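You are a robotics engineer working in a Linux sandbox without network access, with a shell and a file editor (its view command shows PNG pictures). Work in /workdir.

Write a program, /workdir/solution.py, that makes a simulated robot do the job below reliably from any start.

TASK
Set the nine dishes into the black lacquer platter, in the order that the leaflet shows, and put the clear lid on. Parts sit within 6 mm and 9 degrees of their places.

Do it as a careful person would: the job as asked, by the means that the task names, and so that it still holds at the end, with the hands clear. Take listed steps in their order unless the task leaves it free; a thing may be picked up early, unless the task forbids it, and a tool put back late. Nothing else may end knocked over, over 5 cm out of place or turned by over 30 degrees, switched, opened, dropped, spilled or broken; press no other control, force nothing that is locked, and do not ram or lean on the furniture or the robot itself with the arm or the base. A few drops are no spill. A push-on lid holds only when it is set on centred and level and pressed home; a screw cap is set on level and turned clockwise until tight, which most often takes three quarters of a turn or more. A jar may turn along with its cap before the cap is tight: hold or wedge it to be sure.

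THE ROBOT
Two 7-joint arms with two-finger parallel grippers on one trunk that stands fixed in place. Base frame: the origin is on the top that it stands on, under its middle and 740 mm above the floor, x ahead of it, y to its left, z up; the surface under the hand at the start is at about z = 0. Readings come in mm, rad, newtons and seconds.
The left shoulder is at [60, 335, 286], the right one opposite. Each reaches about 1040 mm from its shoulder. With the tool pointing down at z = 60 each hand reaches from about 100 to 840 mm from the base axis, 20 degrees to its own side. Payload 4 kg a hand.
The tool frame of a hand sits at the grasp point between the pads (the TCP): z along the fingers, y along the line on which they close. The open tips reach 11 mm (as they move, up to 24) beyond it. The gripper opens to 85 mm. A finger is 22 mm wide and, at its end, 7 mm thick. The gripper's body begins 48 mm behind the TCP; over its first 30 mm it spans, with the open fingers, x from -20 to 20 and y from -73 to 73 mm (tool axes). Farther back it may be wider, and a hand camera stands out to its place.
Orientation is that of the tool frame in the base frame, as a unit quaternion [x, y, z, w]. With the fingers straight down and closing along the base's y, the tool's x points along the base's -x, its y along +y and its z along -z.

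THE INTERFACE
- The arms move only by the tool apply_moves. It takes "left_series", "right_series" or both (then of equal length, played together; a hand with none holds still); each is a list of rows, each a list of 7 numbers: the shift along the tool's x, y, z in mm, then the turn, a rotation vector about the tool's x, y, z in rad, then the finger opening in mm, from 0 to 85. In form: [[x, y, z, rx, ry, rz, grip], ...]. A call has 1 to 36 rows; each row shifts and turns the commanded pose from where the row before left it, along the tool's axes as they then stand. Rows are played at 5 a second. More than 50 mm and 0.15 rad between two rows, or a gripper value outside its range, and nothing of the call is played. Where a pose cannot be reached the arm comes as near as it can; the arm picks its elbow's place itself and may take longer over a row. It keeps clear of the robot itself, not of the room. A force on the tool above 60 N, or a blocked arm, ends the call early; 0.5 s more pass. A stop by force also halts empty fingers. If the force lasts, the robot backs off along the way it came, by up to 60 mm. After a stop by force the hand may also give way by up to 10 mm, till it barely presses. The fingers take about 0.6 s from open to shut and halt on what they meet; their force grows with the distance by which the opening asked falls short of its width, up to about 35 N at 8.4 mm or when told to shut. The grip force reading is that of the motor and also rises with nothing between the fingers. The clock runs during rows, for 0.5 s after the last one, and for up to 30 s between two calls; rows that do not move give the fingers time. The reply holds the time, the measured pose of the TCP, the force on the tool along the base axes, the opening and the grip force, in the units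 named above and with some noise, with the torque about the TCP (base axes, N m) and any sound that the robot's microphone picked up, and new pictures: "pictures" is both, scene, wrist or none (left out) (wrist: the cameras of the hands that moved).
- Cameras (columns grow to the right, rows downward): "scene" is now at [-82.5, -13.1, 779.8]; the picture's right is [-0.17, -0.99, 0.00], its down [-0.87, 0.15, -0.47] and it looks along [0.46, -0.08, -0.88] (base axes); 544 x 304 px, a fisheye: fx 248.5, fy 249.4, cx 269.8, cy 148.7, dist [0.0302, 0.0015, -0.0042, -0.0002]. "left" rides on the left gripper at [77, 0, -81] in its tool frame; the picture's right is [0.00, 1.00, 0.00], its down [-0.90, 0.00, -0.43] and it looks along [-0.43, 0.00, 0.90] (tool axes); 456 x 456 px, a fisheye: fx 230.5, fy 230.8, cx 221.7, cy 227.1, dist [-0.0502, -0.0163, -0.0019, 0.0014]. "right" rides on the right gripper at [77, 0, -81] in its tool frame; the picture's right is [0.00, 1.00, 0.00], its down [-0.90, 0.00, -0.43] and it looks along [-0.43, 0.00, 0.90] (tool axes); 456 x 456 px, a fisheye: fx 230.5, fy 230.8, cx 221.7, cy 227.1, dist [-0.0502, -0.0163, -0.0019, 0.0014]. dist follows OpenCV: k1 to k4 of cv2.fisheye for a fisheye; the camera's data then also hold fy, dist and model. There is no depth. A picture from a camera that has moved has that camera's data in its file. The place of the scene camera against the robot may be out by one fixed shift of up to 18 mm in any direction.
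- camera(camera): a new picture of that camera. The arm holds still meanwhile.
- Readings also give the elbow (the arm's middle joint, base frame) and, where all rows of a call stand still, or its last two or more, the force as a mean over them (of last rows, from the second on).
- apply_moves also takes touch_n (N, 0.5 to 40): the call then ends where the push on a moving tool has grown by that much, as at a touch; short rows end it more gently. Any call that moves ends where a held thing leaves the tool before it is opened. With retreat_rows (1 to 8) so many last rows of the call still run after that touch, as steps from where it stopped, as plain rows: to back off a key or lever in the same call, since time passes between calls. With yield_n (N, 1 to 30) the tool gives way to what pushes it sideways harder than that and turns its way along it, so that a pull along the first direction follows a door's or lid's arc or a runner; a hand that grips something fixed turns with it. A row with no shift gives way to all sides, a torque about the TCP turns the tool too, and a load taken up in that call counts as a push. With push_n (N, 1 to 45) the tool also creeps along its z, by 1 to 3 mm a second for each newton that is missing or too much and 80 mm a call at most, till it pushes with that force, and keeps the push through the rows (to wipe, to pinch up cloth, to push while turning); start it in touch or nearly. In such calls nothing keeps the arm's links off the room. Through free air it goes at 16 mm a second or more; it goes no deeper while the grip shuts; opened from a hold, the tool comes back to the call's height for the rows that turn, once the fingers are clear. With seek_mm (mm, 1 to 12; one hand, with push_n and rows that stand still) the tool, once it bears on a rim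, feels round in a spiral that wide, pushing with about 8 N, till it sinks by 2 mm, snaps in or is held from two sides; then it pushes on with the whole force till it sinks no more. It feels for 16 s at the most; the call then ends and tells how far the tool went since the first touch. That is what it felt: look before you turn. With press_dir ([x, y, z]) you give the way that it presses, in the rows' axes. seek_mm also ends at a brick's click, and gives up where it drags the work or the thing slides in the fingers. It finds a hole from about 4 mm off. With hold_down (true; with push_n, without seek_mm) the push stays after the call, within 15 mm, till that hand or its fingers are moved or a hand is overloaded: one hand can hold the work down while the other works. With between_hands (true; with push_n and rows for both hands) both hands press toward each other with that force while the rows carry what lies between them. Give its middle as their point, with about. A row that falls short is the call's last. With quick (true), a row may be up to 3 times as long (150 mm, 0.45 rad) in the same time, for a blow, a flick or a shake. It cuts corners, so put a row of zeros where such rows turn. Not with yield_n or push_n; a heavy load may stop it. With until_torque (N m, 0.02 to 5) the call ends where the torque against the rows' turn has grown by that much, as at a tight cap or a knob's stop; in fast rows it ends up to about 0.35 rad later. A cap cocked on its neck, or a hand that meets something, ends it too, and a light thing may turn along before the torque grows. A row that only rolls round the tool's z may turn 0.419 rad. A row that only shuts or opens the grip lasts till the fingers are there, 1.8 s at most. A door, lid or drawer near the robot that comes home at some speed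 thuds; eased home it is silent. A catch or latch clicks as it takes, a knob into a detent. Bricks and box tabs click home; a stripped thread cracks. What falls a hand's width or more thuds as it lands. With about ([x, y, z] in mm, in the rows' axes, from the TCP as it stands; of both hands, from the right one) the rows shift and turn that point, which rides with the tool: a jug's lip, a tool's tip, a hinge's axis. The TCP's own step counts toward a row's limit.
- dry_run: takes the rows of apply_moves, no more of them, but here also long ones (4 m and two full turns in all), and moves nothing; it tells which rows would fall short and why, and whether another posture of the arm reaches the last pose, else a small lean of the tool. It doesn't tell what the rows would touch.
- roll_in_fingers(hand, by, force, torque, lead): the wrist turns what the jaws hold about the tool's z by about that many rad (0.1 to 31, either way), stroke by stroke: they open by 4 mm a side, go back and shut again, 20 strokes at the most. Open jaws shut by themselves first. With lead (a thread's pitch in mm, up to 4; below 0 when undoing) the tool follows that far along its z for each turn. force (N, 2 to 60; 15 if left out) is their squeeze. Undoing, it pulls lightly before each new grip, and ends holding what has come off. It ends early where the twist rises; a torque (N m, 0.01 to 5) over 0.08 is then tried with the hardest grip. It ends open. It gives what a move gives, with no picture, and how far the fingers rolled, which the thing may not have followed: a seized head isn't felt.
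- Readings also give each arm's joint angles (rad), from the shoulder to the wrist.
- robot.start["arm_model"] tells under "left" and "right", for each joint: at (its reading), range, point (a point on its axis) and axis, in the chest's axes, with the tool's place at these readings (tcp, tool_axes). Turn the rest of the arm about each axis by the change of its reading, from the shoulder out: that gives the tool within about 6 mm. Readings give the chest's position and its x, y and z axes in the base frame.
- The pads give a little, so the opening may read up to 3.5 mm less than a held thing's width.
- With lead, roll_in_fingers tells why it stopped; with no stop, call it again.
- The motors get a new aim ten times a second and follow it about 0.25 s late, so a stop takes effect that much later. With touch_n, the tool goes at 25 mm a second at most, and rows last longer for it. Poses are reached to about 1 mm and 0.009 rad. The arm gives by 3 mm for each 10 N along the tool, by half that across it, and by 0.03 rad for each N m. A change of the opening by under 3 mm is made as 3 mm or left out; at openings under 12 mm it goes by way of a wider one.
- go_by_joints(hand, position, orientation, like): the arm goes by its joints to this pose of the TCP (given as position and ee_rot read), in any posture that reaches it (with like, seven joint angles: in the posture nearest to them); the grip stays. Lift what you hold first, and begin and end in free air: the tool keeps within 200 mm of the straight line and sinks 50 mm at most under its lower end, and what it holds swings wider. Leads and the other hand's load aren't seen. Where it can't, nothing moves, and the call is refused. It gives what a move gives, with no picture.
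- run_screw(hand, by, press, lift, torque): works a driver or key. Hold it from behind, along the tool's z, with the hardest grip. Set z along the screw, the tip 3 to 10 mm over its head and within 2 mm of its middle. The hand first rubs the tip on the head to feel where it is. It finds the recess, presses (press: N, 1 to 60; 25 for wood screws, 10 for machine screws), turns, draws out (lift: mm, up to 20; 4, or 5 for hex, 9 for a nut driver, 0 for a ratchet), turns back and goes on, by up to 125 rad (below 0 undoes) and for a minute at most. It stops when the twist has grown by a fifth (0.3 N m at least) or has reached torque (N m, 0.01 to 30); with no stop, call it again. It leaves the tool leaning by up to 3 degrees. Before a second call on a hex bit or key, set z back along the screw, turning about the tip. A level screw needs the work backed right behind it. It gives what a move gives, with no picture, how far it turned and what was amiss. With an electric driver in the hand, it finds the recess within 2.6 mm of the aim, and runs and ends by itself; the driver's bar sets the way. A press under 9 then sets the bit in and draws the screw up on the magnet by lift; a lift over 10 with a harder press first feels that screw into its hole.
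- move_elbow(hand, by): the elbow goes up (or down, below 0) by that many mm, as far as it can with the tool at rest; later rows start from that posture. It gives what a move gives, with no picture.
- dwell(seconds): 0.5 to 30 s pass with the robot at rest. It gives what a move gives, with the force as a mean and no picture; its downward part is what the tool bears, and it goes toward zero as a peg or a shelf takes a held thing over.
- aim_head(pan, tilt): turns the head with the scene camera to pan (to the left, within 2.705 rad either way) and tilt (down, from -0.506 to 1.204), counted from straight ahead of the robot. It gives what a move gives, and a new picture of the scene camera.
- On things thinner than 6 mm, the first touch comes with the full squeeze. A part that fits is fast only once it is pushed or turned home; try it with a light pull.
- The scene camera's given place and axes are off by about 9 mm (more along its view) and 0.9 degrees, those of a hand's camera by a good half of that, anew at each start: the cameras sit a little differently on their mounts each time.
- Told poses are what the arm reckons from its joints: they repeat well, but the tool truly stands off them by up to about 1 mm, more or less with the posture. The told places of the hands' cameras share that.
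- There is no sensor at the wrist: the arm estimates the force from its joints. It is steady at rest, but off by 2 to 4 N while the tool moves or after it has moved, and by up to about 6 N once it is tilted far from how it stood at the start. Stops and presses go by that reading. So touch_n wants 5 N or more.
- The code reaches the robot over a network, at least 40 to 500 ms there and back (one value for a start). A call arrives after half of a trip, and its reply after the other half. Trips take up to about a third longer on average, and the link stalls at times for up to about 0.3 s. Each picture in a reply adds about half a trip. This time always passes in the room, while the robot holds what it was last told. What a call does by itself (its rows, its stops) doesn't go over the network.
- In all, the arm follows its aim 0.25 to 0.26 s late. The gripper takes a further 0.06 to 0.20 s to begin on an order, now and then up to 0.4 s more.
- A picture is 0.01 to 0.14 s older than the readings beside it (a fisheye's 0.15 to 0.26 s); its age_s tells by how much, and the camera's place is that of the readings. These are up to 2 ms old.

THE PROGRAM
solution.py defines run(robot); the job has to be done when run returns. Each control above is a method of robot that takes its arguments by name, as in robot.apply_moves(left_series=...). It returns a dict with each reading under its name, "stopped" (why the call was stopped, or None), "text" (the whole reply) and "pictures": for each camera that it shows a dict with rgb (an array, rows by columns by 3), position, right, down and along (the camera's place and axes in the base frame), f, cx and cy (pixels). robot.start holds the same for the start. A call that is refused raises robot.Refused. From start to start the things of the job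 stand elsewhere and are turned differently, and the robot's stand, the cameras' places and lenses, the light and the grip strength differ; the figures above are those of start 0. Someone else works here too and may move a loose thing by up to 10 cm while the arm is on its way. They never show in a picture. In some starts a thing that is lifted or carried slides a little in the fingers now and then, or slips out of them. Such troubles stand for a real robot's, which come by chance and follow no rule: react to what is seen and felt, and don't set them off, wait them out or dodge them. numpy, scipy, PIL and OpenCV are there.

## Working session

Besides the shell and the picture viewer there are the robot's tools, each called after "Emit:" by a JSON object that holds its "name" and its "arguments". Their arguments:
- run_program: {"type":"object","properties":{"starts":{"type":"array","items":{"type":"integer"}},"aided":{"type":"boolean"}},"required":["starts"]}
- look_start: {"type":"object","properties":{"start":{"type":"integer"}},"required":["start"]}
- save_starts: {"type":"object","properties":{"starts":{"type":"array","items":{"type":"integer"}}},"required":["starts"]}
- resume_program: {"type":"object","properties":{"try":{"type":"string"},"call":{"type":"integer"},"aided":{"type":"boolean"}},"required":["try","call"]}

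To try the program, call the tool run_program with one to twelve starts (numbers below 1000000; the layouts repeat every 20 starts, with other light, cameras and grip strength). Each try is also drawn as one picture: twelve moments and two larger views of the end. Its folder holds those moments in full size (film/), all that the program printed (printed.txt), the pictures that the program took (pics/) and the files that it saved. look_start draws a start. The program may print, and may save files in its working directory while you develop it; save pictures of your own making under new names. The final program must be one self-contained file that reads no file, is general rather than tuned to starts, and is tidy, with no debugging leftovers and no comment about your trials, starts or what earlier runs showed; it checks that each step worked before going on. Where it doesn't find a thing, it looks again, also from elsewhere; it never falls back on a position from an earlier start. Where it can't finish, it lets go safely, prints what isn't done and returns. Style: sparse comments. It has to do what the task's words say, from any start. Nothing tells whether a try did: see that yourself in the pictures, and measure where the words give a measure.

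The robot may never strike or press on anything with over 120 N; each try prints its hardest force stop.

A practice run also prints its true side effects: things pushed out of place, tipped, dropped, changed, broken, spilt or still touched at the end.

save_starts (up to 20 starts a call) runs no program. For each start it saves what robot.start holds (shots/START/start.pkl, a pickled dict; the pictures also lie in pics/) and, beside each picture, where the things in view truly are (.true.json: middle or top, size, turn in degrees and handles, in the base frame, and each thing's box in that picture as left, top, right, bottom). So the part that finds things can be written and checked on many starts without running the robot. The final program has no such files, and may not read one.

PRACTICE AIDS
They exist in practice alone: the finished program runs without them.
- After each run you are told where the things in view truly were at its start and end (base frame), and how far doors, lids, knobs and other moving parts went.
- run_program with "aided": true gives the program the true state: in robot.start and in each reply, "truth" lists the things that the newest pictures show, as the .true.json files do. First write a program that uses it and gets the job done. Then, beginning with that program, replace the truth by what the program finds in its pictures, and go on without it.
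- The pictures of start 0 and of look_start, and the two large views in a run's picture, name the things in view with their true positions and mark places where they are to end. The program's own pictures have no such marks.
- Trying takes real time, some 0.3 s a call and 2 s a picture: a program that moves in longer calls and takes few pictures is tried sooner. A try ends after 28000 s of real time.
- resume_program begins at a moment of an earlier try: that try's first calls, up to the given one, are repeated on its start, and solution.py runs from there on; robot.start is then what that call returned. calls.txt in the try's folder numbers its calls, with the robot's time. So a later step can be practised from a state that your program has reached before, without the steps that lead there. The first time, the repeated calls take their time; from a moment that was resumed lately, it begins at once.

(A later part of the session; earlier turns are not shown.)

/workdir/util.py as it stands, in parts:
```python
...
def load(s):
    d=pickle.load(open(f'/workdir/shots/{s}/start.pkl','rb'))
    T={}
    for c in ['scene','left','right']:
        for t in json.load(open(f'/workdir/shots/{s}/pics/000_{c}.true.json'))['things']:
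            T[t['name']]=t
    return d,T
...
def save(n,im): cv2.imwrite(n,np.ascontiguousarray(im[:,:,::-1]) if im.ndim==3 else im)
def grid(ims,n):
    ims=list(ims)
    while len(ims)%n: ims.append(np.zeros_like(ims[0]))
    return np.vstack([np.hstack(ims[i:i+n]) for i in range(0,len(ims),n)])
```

View /workdir/v/z1.png

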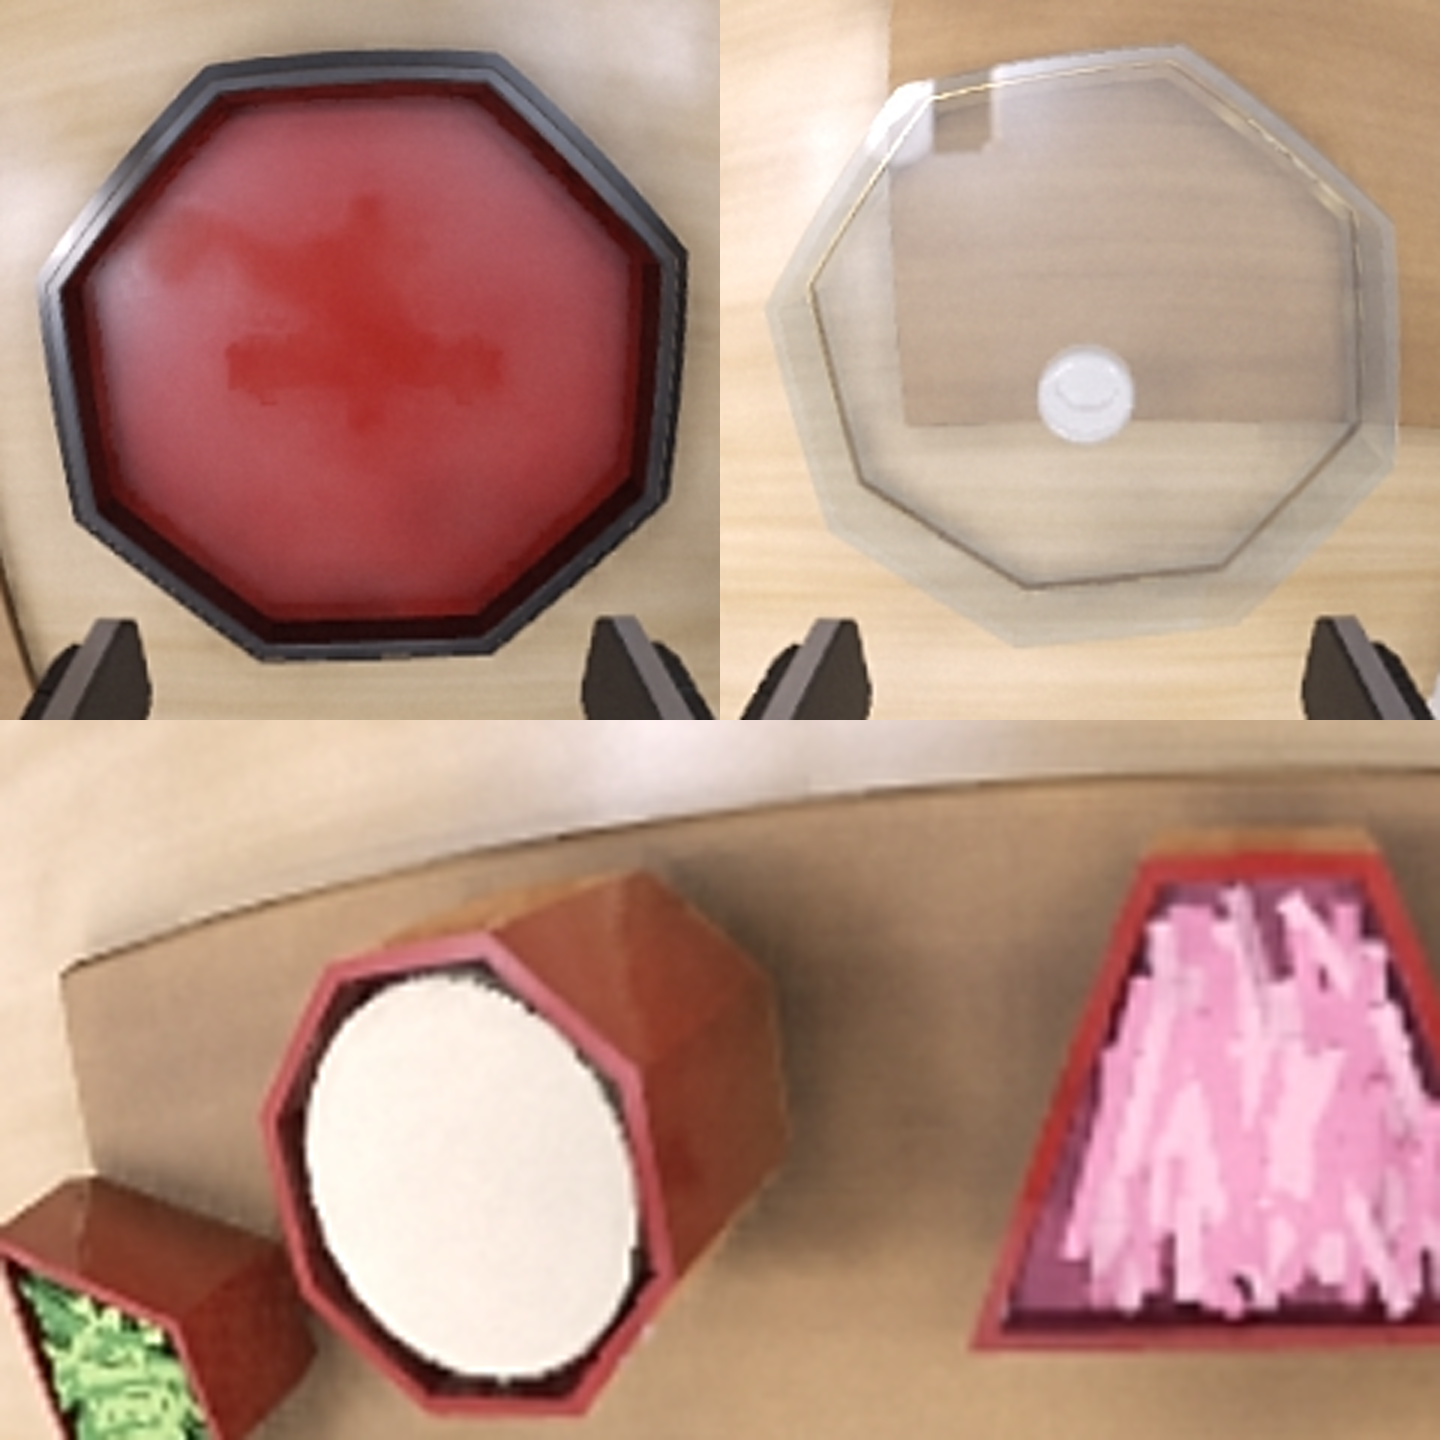

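View /workdir/v/z2.png

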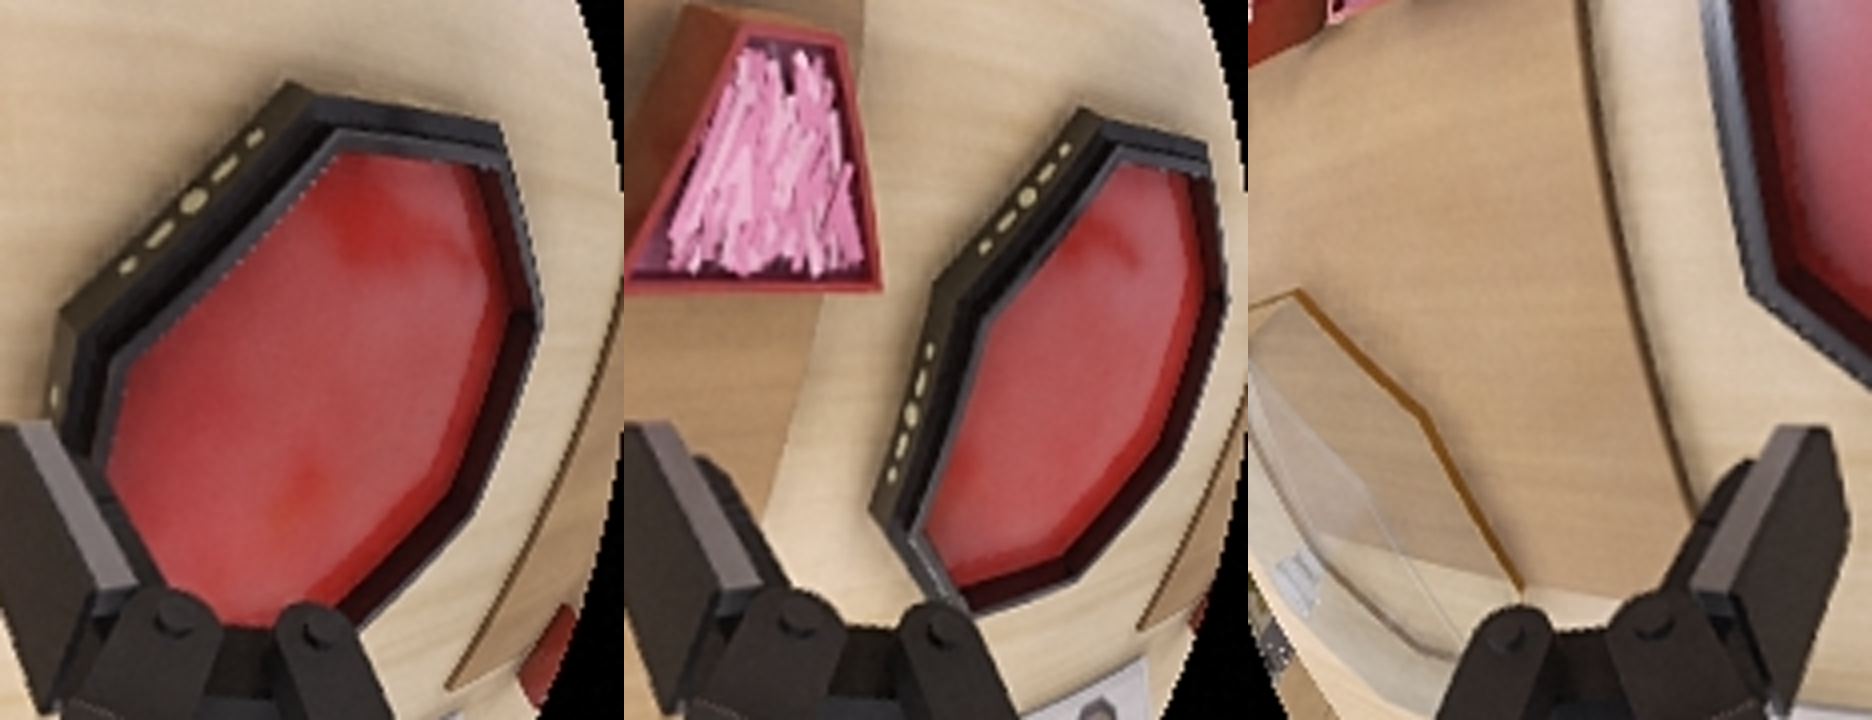

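```bash
cd /workdir; cat > solution.py <<'E'
import numpy as np, pickle
from scipy.spatial.transform import Rotation as Rot

def down(yaw):
    return Rot.from_euler('z',yaw)*Rot.from_quat([0,1,0,0])
LOG=[]
class H:
    def __init__(s,robot,side):
        s.r=robot;s.side=side
        s.p=np.array(robot.start[side+'_position']);s.R=Rot.from_quat(robot.start[side+'_ee_rot']);s.g=85
    def rows(s,p,R):
        rv=(s.R.inv()*R).as_rotvec()
        n=int(max(1,np.ceil(np.linalg.norm(p-s.p)/40),np.ceil(np.linalg.norm(rv)/0.14)))
        rows=[];Rc=s.R
        for i in range(n):
            rows.append(list(Rc.inv().apply((p-s.p)/n))+list(rv/n)+[s.g]);Rc=Rc*Rot.from_rotvec(rv/n)
        return rows
    def go(s,p,R,g=None,still=0,**kw):
        p=np.array(p,float)
        if g is not None: s.g=g
        rows=s.rows(p,R)+[[0]*6+[s.g]]*still
        for i in range(0,len(rows),36):
            o=s.r.apply_moves(**{s.side+'_series':rows[i:i+36]},**kw)
        s.p=p;s.R=R
        q=np.array(o[s.side+'_position']);Q=Rot.from_quat(o[s.side+'_ee_rot'])
        print(s.side,p.round(1),(q-p).round(1),(Q*R.inv()).as_rotvec().round(3),o['stopped'],o[s.side+'_joint angles'],o['clock'],o[s.side+'_grip_width'])
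        if np.linalg.norm(q-p)>3 or (Q.inv()*R).magnitude()>.03:
            print('   SHORT',[l for l in o['text'].split('\n') if ':' not in l or 'allow' in l]); s.p=q;s.R=Q
        return o
    def pic(s,tag):
        o=s.r.camera(camera=s.side)
        LOG.append((tag,s.side,o)); return o
CAM=np.array([77,0,-81.])
def run(robot):
    T={t['name']:t for t in robot.start['truth']}
    L=H(robot,'left');R=H(robot,'right')
    L.go([380,400,300],down(0))
    print(robot.dry_run(right_series=[[100,0,300,0,0,0,85],[0,0,0,0,0,3,85],[0,0,0,0,0,3,85]]))
    print(robot.dry_run(right_series=[[150,-150,280,0,0,0,85]]))
    c=np.array(T['lacquer platter']['centre'])
    R.go([347,-90,200],down(0))
    for yaw in (0,.785,1.57,2.36,3.14,3.93,4.71):
        Q=down(-yaw)
        R.go(np.array([c[0],c[1],130])+Q.apply([-60,0,0]),Q,still=1); R.pic('ptop')
        if 1:
            R.go(np.array([c[0],c[1],75])+Q.apply([-60,0,0]),Q,still=1); R.pic('plow')
            R.go(np.array([c[0],c[1],75])+Q.apply([90,0,0]),Q,still=1); R.pic('pside')
            R.go(np.array([c[0],c[1],130])+Q.apply([-60,0,0]),Q,still=1)
    for yaw in (3.14,1.57,0):
        R.go([347,-90,200],down(-yaw))
    for g in (85,70,60,56,40,22,0,85):
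        R.go([360,-90,60],down(0),g=g,still=4); R.pic('g%d'%g)
    for d in (.2,.4,.6,.8,1,1.5,2,1.5,1,.5,0):
        R.go([360+d,-90+d,60],down(0))
    for d in range(4):
        R.go([360,-90,60],down(0))
    for d in (.003,.006,.009,.012,0):
        R.go([360,-90,60],down(d))
    Q=Rot.from_euler('y',-0.9)*down(0)
    R.go([350,-200,200],down(0))
    R.go([350,-430,200],down(0))
    R.go([420,-430,120],down(0));R.pic('lid')
    R.go([480,-430,120],down(0));R.pic('lid')
    R.go([540,-430,120],down(0));R.pic('lid')
    R.go([420,-430,120],Rot.from_euler('y',-0.45)*down(0));R.pic('lid')
    R.go([420,-430,110],Q);R.pic('lid')
    R.go([420,-430,200],down(0))
    for x,y in ((330,-276),(280,-230),(300,-320),(300,-420),(330,-470),(300,-520),(380,-470)):
        R.go([x,y,110],down(0));R.pic('dish')
    pickle.dump(LOG,open('log1.pkl','wb'))
E
```

```text
(no output)
```

Emit:
{"name": "run_program", "arguments": {"starts": [0], "aided": true}}

```text
start 0: the program ran to its end; ended at 111 s after 119 calls; force stops 0; side effects: none; picture: runs/004_start0/film.png
truly, at the start (base frame, mm): lacquer platter middle [317.0, -90.0, 12.0], turned 2.0 degrees; carrot dish middle [394.0, 279.0, 25.0], turned 161.0 degrees; cucumber dish middle [278.0, -472.0, 25.0], turned -174.0 degrees; egg white dish middle [56.0, 219.0, 17.0], turned -86.0 degrees; beef dish middle [505.0, 243.0, 25.0], turned 60.0 degrees; pickled radish dish middle [238.0, -276.0, 25.0], turned -89.0 degrees; egg yolk dish middle [146.0, 156.0, 17.0], turned 18.0 degrees; mushroom dish middle [324.0, 401.0, 23.0], turned -174.0 degrees; red cabbage dish middle [451.0, 376.0, 25.0], turned 176.0 degrees; pancake dish middle [239.0, -369.0, 32.0], turned -89.0 degrees; platter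 lid middle [462.0, -432.0, 41.0], turned -172.0 degrees; first platter board middle [360.0, 255.0, 4.0], turned -90.0 degrees; platter leaflet middle [635.0, -40.0, 133.0], turned -90.0 degrees; second platter board middle [347.0, -368.0, 4.0], turned -89.0 degrees
truly, at the end (base frame, mm): lacquer platter middle [317.0, -90.0, 12.0], turned 2.0 degrees; carrot dish middle [394.0, 279.0, 25.0], turned 161.0 degrees; cucumber dish middle [278.0, -472.0, 25.0], turned -174.0 degrees; egg white dish middle [56.0, 219.0, 17.0], turned -86.0 degrees; beef dish middle [505.0, 243.0, 25.0], turned 60.0 degrees; pickled radish dish middle [238.0, -276.0, 25.0], turned -89.0 degrees; egg yolk dish middle [146.0, 156.0, 17.0], turned 18.0 degrees; mushroom dish middle [324.0, 401.0, 23.0], turned -174.0 degrees; red cabbage dish middle [451.0, 376.0, 25.0], turned 176.0 degrees; pancake dish middle [239.0, -369.0, 32.0], turned -89.0 degrees; platter lid middle [462.0, -432.0, 41.0], turned -172.0 degrees; second platter board middle [347.0, -368.0, 4.0], turned -89.0 degrees; first platter board middle [360.0, 255.0, 4.0], turned -90.0 degrees
 -0.5  1.1] [0.002 0.    0.002] None [0.342, 0.621, -0.461, 2.033, 0.478, 0.592, 2.018] 86.3 85.1
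right [360. -90.  60.] [ 0.2 -0.5  1. ] [ 0.002  0.    -0.001] None [0.342, 0.621, -0.461, 2.033, 0.478, 0.592, 2.018] 87.1 85.1
right [360. -90.  60.] [ 0.3 -0.4  1.2] [0.002 0.    0.006] None [0.34, 0.621, -0.463, 2.033, 0.482, 0.592, 2.025] 87.8 85.1
right [360. -90.  60.] [ 0.2 -0.6  0.8] [0.002 0.002 0.002] None [0.342, 0.621, -0.459, 2.033, 0.478, 0.59, 2.012] 88.6 85.1
right [ 350. -200.  200.] [-0.3  0.   0.8] [ 0.004 -0.002  0.002] None [-0.18, 0.223, -0.702, 2.046, 0.176, 0.929, 2.529] 90.1 85.1
right [ 350. -430.  200.] [ 0.4 -0.6  1.2] [0.004 0.    0.002] None [-1.272, 0.335, -1.159, 2.061, 0.367, 0.976, 3.065] 92.5 85.1
right [ 420. -430.  120.] [0.5 0.3 0.8] [0.004 0.006 0.002] None [-0.946, 0.648, -0.988, 1.991, 0.696, 0.892, 2.724] 93.6 85.1
right [ 480. -430.  120.] [0.4 0.2 0.8] [0.004 0.004 0.002] None [-0.833, 0.737, -0.946, 1.803, 0.709, 0.986, 2.735] 94.7 85.1
right [ 540. -430.  120.] [ 0.2  0.6 -0.1] [0.004 0.006 0.004] None [-0.726, 0.829, -0.911, 1.599, 0.716, 1.084, 2.765] 95.7 85.1
right [ 420. -430.  120.] [ 0.7 -0.1  1.3] [-0.004 -0.002 -0.001] None [-1.223, 0.546, -1.086, 2.416, 1.63, 0.344, 1.906] 97.6 85.1
right [ 420. -430.  110.] [ 0.5 -0.4  7.9] [0.    0.322 0.   ] None [-1.332, 0.719, -1.234, 2.531, 2.129, 0.543, 1.487] 99.0 85.1
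   SHORT ["right joints allow a turn about the tool's z of: [4.887, -1.92]"]
right [ 420. -430.  200.] [ 0.   0.9 -0.2] [0.002 0.    0.004] None [-1.114, 0.616, -1.281, 1.876, 0.648, 1.155, 2.744] 102.2 85.1
right [ 330. -276.  110.] [-1.2  0.6  0.6] [-0.004  0.002  0.002] None [-0.627, 0.532, -1.112, 2.306, 0.75, 0.733, 2.114] 103.9 85.1
right [ 280. -230.  110.] [-0.8  0.5  0.5] [-0.006 -0.002  0.002] None [-0.436, 0.456, -1.122, 2.402, 0.712, 0.66, 1.904] 104.9 85.1
right [ 300. -320.  110.] [-0.1 -0.3  0.2] [0.004 0.002 0.002] None [-0.871, 0.496, -1.189, 2.402, 0.756, 0.691, 2.244] 106.1 85.1
right [ 300. -420.  110.] [-0.3  0.   0.1] [0.002 0.002 0.002] None [-1.265, 0.565, -1.229, 2.358, 0.819, 0.759, 2.576] 107.5 85.1
right [ 330. -470.  110.] [ 0.2  0.  -0.5] [0.004 0.002 0.002] None [-1.312, 0.658, -1.189, 2.218, 0.848, 0.852, 2.712] 108.5 85.1
right [ 300. -520.  110.] [0. 0. 0.] [0.004 0.    0.002] None [-1.52, 0.691, -1.232, 2.213, 0.883, 0.887, 2.866] 109.5 85.1
right [ 380. -470.  110.] [1.  0.7 0.4] [0.    0.002 0.002] None [-1.18, 0.726, -1.155, 2.08, 0.86, 0.93, 2.679] 110.9 85.1
```

```bash
cd /workdir; ls runs/004_start0; cut -c1-900 runs/004_start0/printed.txt | head -75; python3 -c "
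from util import *
L=pickle.load(open('runs/004_start0/log1.pkl','rb'))
print([l[0] for l in L])
save('v/a.png',grid([l[2]['pictures']['right']['rgb'] for l in L if l[0]=='pside']+[l[2]['pictures']['right']['rgb'] for l in L if l[0]=='lid'],4))
save('v/b.png',grid([l[2]['pictures']['right']['rgb'] for l in L if l[0][0]=='g']+[l[2]['pictures']['right']['rgb'] for l in L if l[0]=='plow'][:4],4))
"
```

```text
calls.txt
film
film.png
log1.pkl
pics
printed.txt
solution.py
left [380. 400. 300.] [0.1 0.1 0.1] [-0.002  0.     0.   ] None [-1.292, 0.262, -1.307, 1.787, 0.26, 1.293, 3.063] 2.6 85.1
{'stopped': None, 'text': 'every row is in reach', 'every row is in reach': '', 'truth': [{'name': 'lacquer platter', 'centre': [317.0, -90.0, 12.0], 'size': [198.0, 198.0, 24.0], 'yaw': 2.0, 'tilt': 0, 'foot_top_z': [0.0, 24.0]}, {'name': 'carrot dish', 'centre': [394.0, 279.0, 25.0], 'size': [70.0, 56.0, 34.0], 'yaw': 161.0, 'tilt': 0, 'foot_top_z': [8.0, 42.0]}, {'name': 'cucumber dish', 'centre': [278.0, -472.0, 25.0], 'size': [70.0, 56.0, 34.0], 'yaw': -174.0, 'tilt': 0, 'foot_top_z': [8.0, 42.0]}, {'name': 'egg white dish', 'centre': [56.0, 219.0, 17.0], 'size': [70.0, 56.0, 34.0], 'yaw': -86.0, 'tilt': 0, 'foot_top_z': [0.0, 34.0]}, {'name': 'beef dish', 'centre': [505.0, 243.0, 25.0], 'size': [70.0, 56.0, 34.0], 'yaw': 60.0, 'tilt': 0, 'foot_top_z': [8.0, 42.0]}, {'name': 'pickled radish dish', 'centre': [238.0, -276.0, 25.0], 'size': [70.0, 56.0, 34.0], 'yaw': -89.0, 'tilt': 0, 
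{'stopped': None, 'text': 'right hand would fall short: row 1 (row 1: joint 4 at its end (1 is at the shoulder); short by 30.0 mm and 0.0 rad; no clear posture reaches the last pose from here; it does with the tool turned by [-0.192, 0.192, 0.0] rad about the base axes)', 'right hand would fall short': 'row 1 (row 1: joint 4 at its end (1 is at the shoulder); short by 30.0 mm and 0.0 rad; no clear posture reaches the last pose from here; it does with the tool turned by [-0.192, 0.192, 0.0] rad about the base axes)', 'truth': [{'name': 'lacquer platter', 'centre': [317.0, -90.0, 12.0], 'size': [198.0, 198.0, 24.0], 'yaw': 2.0, 'tilt': 0, 'foot_top_z': [0.0, 24.0]}, {'name': 'carrot dish', 'centre': [394.0, 279.0, 25.0], 'size': [70.0, 56.0, 34.0], 'yaw': 161.0, 'tilt': 0, 'foot_top_z': [8.0, 42.0]}, {'name': 'cucumber dish', 'centre': [278.0, -472.0, 25.0], 'size': [70.0, 56.0, 34.0], 'ya
right [347. -90. 200.] [-0.3 -0.1 -0.1] [0. 0. 0.] None [0.075, 0.401, -0.827, 1.881, 0.346, 1.009, 2.089] 4.3 85.1
right [377. -90. 130.] [ 0.3  0.1 -0.5] [0.002 0.002 0.   ] None [0.136, 0.56, -0.726, 1.916, 0.487, 0.848, 2.023] 5.5 85.1
right [377. -90.  75.] [-0.6  0.6 -0.2] [0. 0. 0.] None [0.206, 0.656, -0.637, 1.974, 0.592, 0.703, 1.93] 6.7 85.1
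right [227. -90.  75.] [-0.2 -0.2 -0.3] [ 0.    -0.002  0.   ] None [0.489, 0.492, -0.618, 2.309, 0.611, 0.499, 1.543] 8.3 85.1
right [377. -90. 130.] [0.2 0.2 0.3] [0.002 0.002 0.   ] None [0.138, 0.559, -0.724, 1.915, 0.483, 0.85, 2.026] 10.0 85.1
right [ 359.4 -132.4  130. ] [-0.  -0.1  0.2] [ 0.002 -0.001  0.001] None [0.176, 0.433, -0.534, 2.044, 0.321, 0.744, 1.449] 11.9 85.1
right [ 359.4 -132.4   75. ] [0.2 0.5 0.3] [-0.001 -0.002  0.004] None [0.251, 0.546, -0.449, 2.105, 0.428, 0.576, 1.353] 13.1 85.1
right [253.3 -26.4  75. ] [-0.4  0.2  0.3] [-0.001 -0.002  0.004] None [0.689, 0.543, -0.426, 2.101, 0.408, 0.574, 0.951] 14.8 85.1
right [ 359.4 -132.4  130. ] [ 0.2 -0.4  0.5] [ 0.002 -0.001  0.004] None [0.192, 0.426, -0.508, 2.044, 0.3, 0.742, 1.473] 16.4 85.1
right [ 317. -150.  130.] [0.3 0.2 0.1] [ 0.     0.    -0.001] None [0.344, 0.318, -0.325, 2.18, 0.161, 0.667, 0.791] 18.3 85.1
right [ 317. -150.   75.] [-0.2  0.3  0.1] [-0.     0.003  0.001] None [0.408, 0.454, -0.258, 2.25, 0.251, 0.466, 0.705] 19.6 85.1
right [316.9  -0.   75. ] [-0.   0.4  0.7] [-0.003 -0.     0.001] None [0.733, 0.602, -0.248, 1.913, 0.23, 0.656, 0.449] 21.2 85.1
right [ 317. -150.  130.] [-0.1 -0.4  0.6] [0.003 0.    0.001] None [0.339, 0.314, -0.326, 2.183, 0.159, 0.665, 0.796] 22.8 85.1
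right [ 274.4 -132.3  130. ] [ 0.2 -0.2  0.4] [ 0.     0.    -0.002] None [0.602, 0.26, -0.162, 2.25, 0.07, 0.635, -0.037] 24.8 85.1
right [ 274.4 -132.3   75. ] [0.4 0.5 0.6] [ 0.  0. -0.] None [0.641, 0.41, -0.127, 2.32, 0.124, 0.419, -0.089] 26.0 85.1
right [380.9 -26.6  75. ] [0.4 0.4 0.7] [ 0.  0. -0.] None [0.688, 0.623, -0.096, 1.836, 0.087, 0.688, -0.052] 27.6 85.1
right [ 274.4 -132.3  130. ] [-0.1  0.4  0.8] [ 0.  0. -0.] None [0.627, 0.258, -0.136, 2.25, 0.058, 0.635, -0.023] 29.4 85.1
right [257.  -90.1 130. ] [0.5 0.1 0.5] [ 0.     0.    -0.004] None [0.894, 0.286, 0.019, 2.199, -0.009, 0.654, -0.869] 31.3 85.1
right [257.  -90.1  75. ] [ 0.2 -0.   0.8] [ 0.     0.    -0.002] None [0.89, 0.428, 0.016, 2.267, -0.014, 0.447, -0.864] 32.5 85.1
right [407.  -89.9  75. ] [ 0.3 -0.   0.9] [ 0.     0.    -0.002] None [0.604, 0.586, 0.003, 1.909, -0.005, 0.646, -0.597] 34.3 85.1
right [257.  -90.1 130. ] [ 0.2 -0.5  0.8] [ 0.    -0.002 -0.002] None [0.873, 0.284, -0.007, 2.203, 0.005, 0.653, -0.883] 35.9 85.1
right [274.7 -47.4 130. ] [ 0.7 -0.2  1.3] [0.    0.    0.003] None [1.054, 0.363, 0.178, 2.072, -0.096, 0.714, -1.602] 37.9 85.1
right [274.7 -47.4  75. ] [ 0.8 -0.5  0.5] [0.    0.    0.003] None [1.025, 0.489, 0.147, 2.133, -0.138, 0.529, -1.562] 39.1 85.1
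right [ 380.4 -153.8   75. ] [-0.4 -0.3  0.6] [0.001 0.002 0.003] None [0.592, 0.503, 0.127, 2.1, -0.122, 0.546, -1.161] 40.7 85.1
right [274.7 -47.4 130. ] [0.4 0.2 1.9] [-0.001 -0.002  0.003] None [1.038, 0.361, 0.155, 2.07, -0.082, 0.714, -1.616] 42.4 85.1
right [316.9 -30.  130. ] [ 0.3 -0.6  1.3] [ 0.001  0.001 -0.001] None [1.122, 0.445, 0.358, 1.951, -0.216, 0.784, -2.21] 44.3 85.1
right [316.9 -30.   75. ] [ 0.4 -0.6  1.1] [0. 0. 0.] None [1.08, 0.555, 0.311, 2.007, -0.281, 0.621, -2.152] 45.5 85.1
right [ 317.2 -180.    75. ] [-0.  -0.5  1.2] [0.003 0.    0.   ] None [0.749, 0.414, 0.291, 2.314, -0.276, 0.445, -1.798] 47.1 85.1
right [316.9 -30.  130. ] [-0.1  0.1  1. ] [-0.003 -0.     0.   ] None [1.126, 0.447, 0.36, 1.95, -0.215, 0.784, -2.211] 48.8 85.1
right [347. -90. 200.] [ 0.4 -1.   1.5] [ 0.002 -0.002 -0.004] None [0.716, 0.276, 0.031, 1.902, -0.01, 0.96, -0.679] 51.7 85.1
right [347. -90. 200.] [ 0.5 -0.1  1.1] [ 0.    -0.006  0.001] None [0.468, 0.295, -0.288, 1.894, 0.105, 0.963, 0.768] 54.7 85.1
right [347. -90. 200.] [0.1 0.  1.1] [0.002 0.002 0.002] None [0.195, 0.353, -0.649, 1.883, 0.25, 0.988, 2.19] 57.6 85.1
right [360. -90.  60.] [-0.8 -0.1  1.2] [0.002 0.    0.   ] None [0.346, 0.62, -0.457, 2.035, 0.475, 0.59, 2.011] 59.8 85.1
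right [360. -90.  60.] [-0.8 -0.1  1.2] [0.002 0.    0.   ] None [0.346, 0.62, -0.457, 2.035, 0.475, 0.59, 2.011] 61.6 70.3
right [360. -90.  60.] [-0.8 -0.1  1.2] [0.002 0.    0.   ] None [0.346, 0.62, -0.457, 2.035, 0.475, 0.59, 2.011] 63.6 60.3
right [360. -90.  60.] [-0.9 -0.1  1.2] [0.002 0.    0.   ] None [0.346, 0.62, -0.457, 2.035, 0.475, 0.59, 2.011] 65.4 56.2
right [360. -90.  60.] [-0.9 -0.1  1.2] [0.002 0.    0.   ] None [0.346, 0.62, -0.457, 2.035, 0.475, 0.59, 2.011] 67.5 40.3
right [360. -90.  60.] [-0.9 -0.1  1.2] [0.002 0.    0.   ] None [0.346, 0.62, -0.457, 2.035, 0.475, 0.59, 2.011] 69.3 22.6
right [360. -90.  60.] [-0.9 -0.1  1.2] [0.002 0.    0.   ] None [0.346, 0.62, -0.457, 2.035, 0.475, 0.59, 2.011] 71.3 0.0
right [360. -90.  60.] [-0.9 -0.1  1.2] [0.002 0.    0.   ] None [0.346, 0.62, -0.457, 2.035, 0.475, 0.59, 2.011] 73.5 85.1
right [360.2 -89.8  60. ] [ 0.  -0.5  1. ] [0.002 0.002 0.   ] None [0.344, 0.62, -0.457, 2.033, 0.475, 0.59, 2.012] 74.4 85.1
right [360.4 -89.6  60. ] [-0.2 -0.6  1. ] [0.002 0.    0.   ] None [0.344, 0.62, -0.457, 2.033, 0.476, 0.59, 2.012] 75.1 85.1
right [360.6 -89.4  60. ] [-0.3  0.2  1.1] [0.002 0.    0.   ] None [0.346, 0.621, -0.457, 2.032, 0.475, 0.592, 2.011] 75.8 85.1
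right [360.8 -89.2  60. ] [-0.5 -0.1  1.1] [0.002 0.002 0.   ] None [0.346, 0.621, -0.457, 2.032, 0.475, 0.592, 2.011] 76.6 85.1
right [361. -89.  60.] [-0.7 -0.3  1.1] [0.002 0.    0.   ] None [0.346, 0.621, -0.457, 2.032, 0.475, 0.592, 2.011] 77.3 85.1
right [361.5 -88.5  60. ] [0.  0.1 1. ] [0.002 0.002 0.   ] None [0.346, 0.623, -0.457, 2.026, 0.475, 0.595, 2.012] 78.1 85.1
right [362. -88.  60.] [-0.5 -0.5  1. ] [0.002 0.    0.   ] None [0.346, 0.623, -0.457, 2.026, 0.475, 0.595, 2.012] 78.8 85.1
right [361.5 -88.5  60. ] [0. 0. 1.] [0.002 0.    0.   ] None [0.346, 0.623, -0.457, 2.026, 0.475, 0.595, 2.012] 79.6 85.1
right [361. -89.  60.] [ 0.3 -0.7  0.8] [0.002 0.    0.   ] None [0.344, 0.623, -0.457, 2.03, 0.476, 0.593, 2.012] 80.3 85.1
right [360.5 -89.5  60. ] [-0.1  0.3  1.1] [0.002 0.    0.   ] None [0.346, 0.621, -0.457, 2.032, 0.476, 0.592, 2.011] 81.1 85.1
right [360. -90.  60.] [ 0.3 -0.6  1.1] [0.002 0.    0.   ] None [0.344, 0.62, -0.457, 2.033, 0.476, 0.59, 2.012] 81.8 85.1
right [360. -90.  60.] [ 0.3 -0.5  1.1] [0.002 0.    0.   ] None [0.344, 0.62, -0.457, 2.033, 0.476, 0.59, 2.012] 82.6 85.1
right [360. -90.  60.] [ 0.2 -0.5  1.1] [0.002 0.    0.   ] None [0.344, 0.62, -0.457, 2.033, 0.476, 0.59, 2.012] 83.3 85.1
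right [360. -90.  60.] [ 0.3 -0.5  1.1] [0.002 0.    0.   ] None [0.344, 0.62, -0.457, 2.033, 0.476, 0.59, 2.012] 84.1 85.1
right [360. -90.  60.] [ 0.3 -0.5  1.1] [0.002 0.    0.   ] None [0.344, 0.62, -0.457, 2.033, 0.476, 0.59, 2.012] 84.8 85.1
right [360. -90.  60.] [ 0.3 -0.5  1.1] [ 0.002  0.    -0.003] None [0.344, 0.62, -0.457, 2.033, 0.476, 0.59, 2.012] 85.6 85.1
right [360. -90.  60.] [ 0.3 -0.5  1.1] [0.002 0.    0.002] None [0.342, 0.621, -0.461, 2.033, 0.478, 0.592, 2.018] 86.3 85.1
right [360. -90.  60.] [ 0.2 -0.5  1. ] [ 0.002  0.    -0.001] None [0.342, 0.621, -0.461, 2.033, 0.478, 0.592, 2.018] 87.1 85.1
right [360. -90.  60.] [ 0.3 -0.4  1.2] [0.002 0.    0.006] None [0.34, 0.621, -0.463, 2.033, 0.482, 0.592, 2.025] 87.8 85.1
right [360. -90.  60.] [ 0.2 -0.6  0.8] [0.002 0.002 0.002] None [0.342, 0.621, -0.459, 2.033, 0.478, 0.59, 2.012] 88.6 85.1
right [ 350. -200.  200.] [-0.3  0.   0.8] [ 0.004 -0.002  0.002] None [-0.18, 0.223, -0.702, 2.046, 0.176, 0.929, 2.529] 90.1 85.1
right [ 350. -430.  200.] [ 0.4 -0.6  1.2] [0.004 0.    0.002] None [-1.272, 0.335, -1.159, 2.061, 0.367, 0.976, 3.065] 92.5 85.1
right [ 420. -430.  120.] [0.5 0.3 0.8] [0.004 0.006 0.002] None [-0.946, 0.648, -0.988, 1.991, 0.696, 0.892, 2.724] 93.6 85.1
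right [ 480. -430.  120.] [0.4 0.2 0.8] [0.004 0.004 0.002] None [-0.833, 0.737, -0.946, 1.803, 0.709, 0.986, 2.735] 94.7 85.1
right [ 540. -430.  120.] [ 0.2  0.6 -0.1] [0.004 0.006 0.004] None [-0.726, 0.829, -0.911, 1.599, 0.716, 1.084, 2.765] 95.7 85.1
right [ 420. -430.  120.] [ 0.7 -0.1  1.3] [-0.004 -0.002 -0.001] None [-1.223, 0.546, -1.086, 2.416, 1.63, 0.344, 1.906] 97.6 85.1
right [ 420. -430.  110.] [ 0.5 -0.4  7.9] [0.    0.322 0.   ] None [-1.332, 0.719, -1.234, 2.531, 2.129, 0.543, 1.487] 99.0 85.1
   SHORT ["right joints allow a turn about the tool's z of: [4.887, -1.92]"]
right [ 420. -430.  200.] [ 0.   0.9 -0.2] [0.002 0.    0.004] None [-1.114, 0.616, -1.281, 1.876, 0.648, 1.155, 2.744] 102.2 85.1
right [ 330. -276.  110.] [-1.2  0.6  0.6] [-0.004  0.002  0.002] None [-0.627, 0.532, -1.112, 2.306, 0.75, 0.733, 2.114] 103.9 85.1
right [ 280. -230.  110.] [-0.8  0.5  0.5] [-0.006 -0.002  0.002] None [-0.436, 0.456, -1.122, 2.402, 0.712, 0.66, 1.904] 104.9 85.1
right [ 300. -320.  110.] [-0.1 -0.3  0.2] [0.004 0.002 0.002] None [-0.871, 0.496, -1.189, 2.402, 0.756, 0.691, 2.244] 106.1 85.1
['ptop', 'plow', 'pside', 'ptop', 'plow', 'pside', 'ptop', 'plow', 'pside', 'ptop', 'plow', 'pside', 'ptop', 'plow', 'pside', 'ptop', 'plow', 'pside', 'ptop', 'plow', 'pside', 'g85', 'g70', 'g60', 'g56', 'g40', 'g22', 'g0', 'g85', 'lid', 'lid', 'lid', 'lid', 'lid', 'dish', 'dish', 'dish', 'dish', 'dish', 'dish', 'dish']
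```

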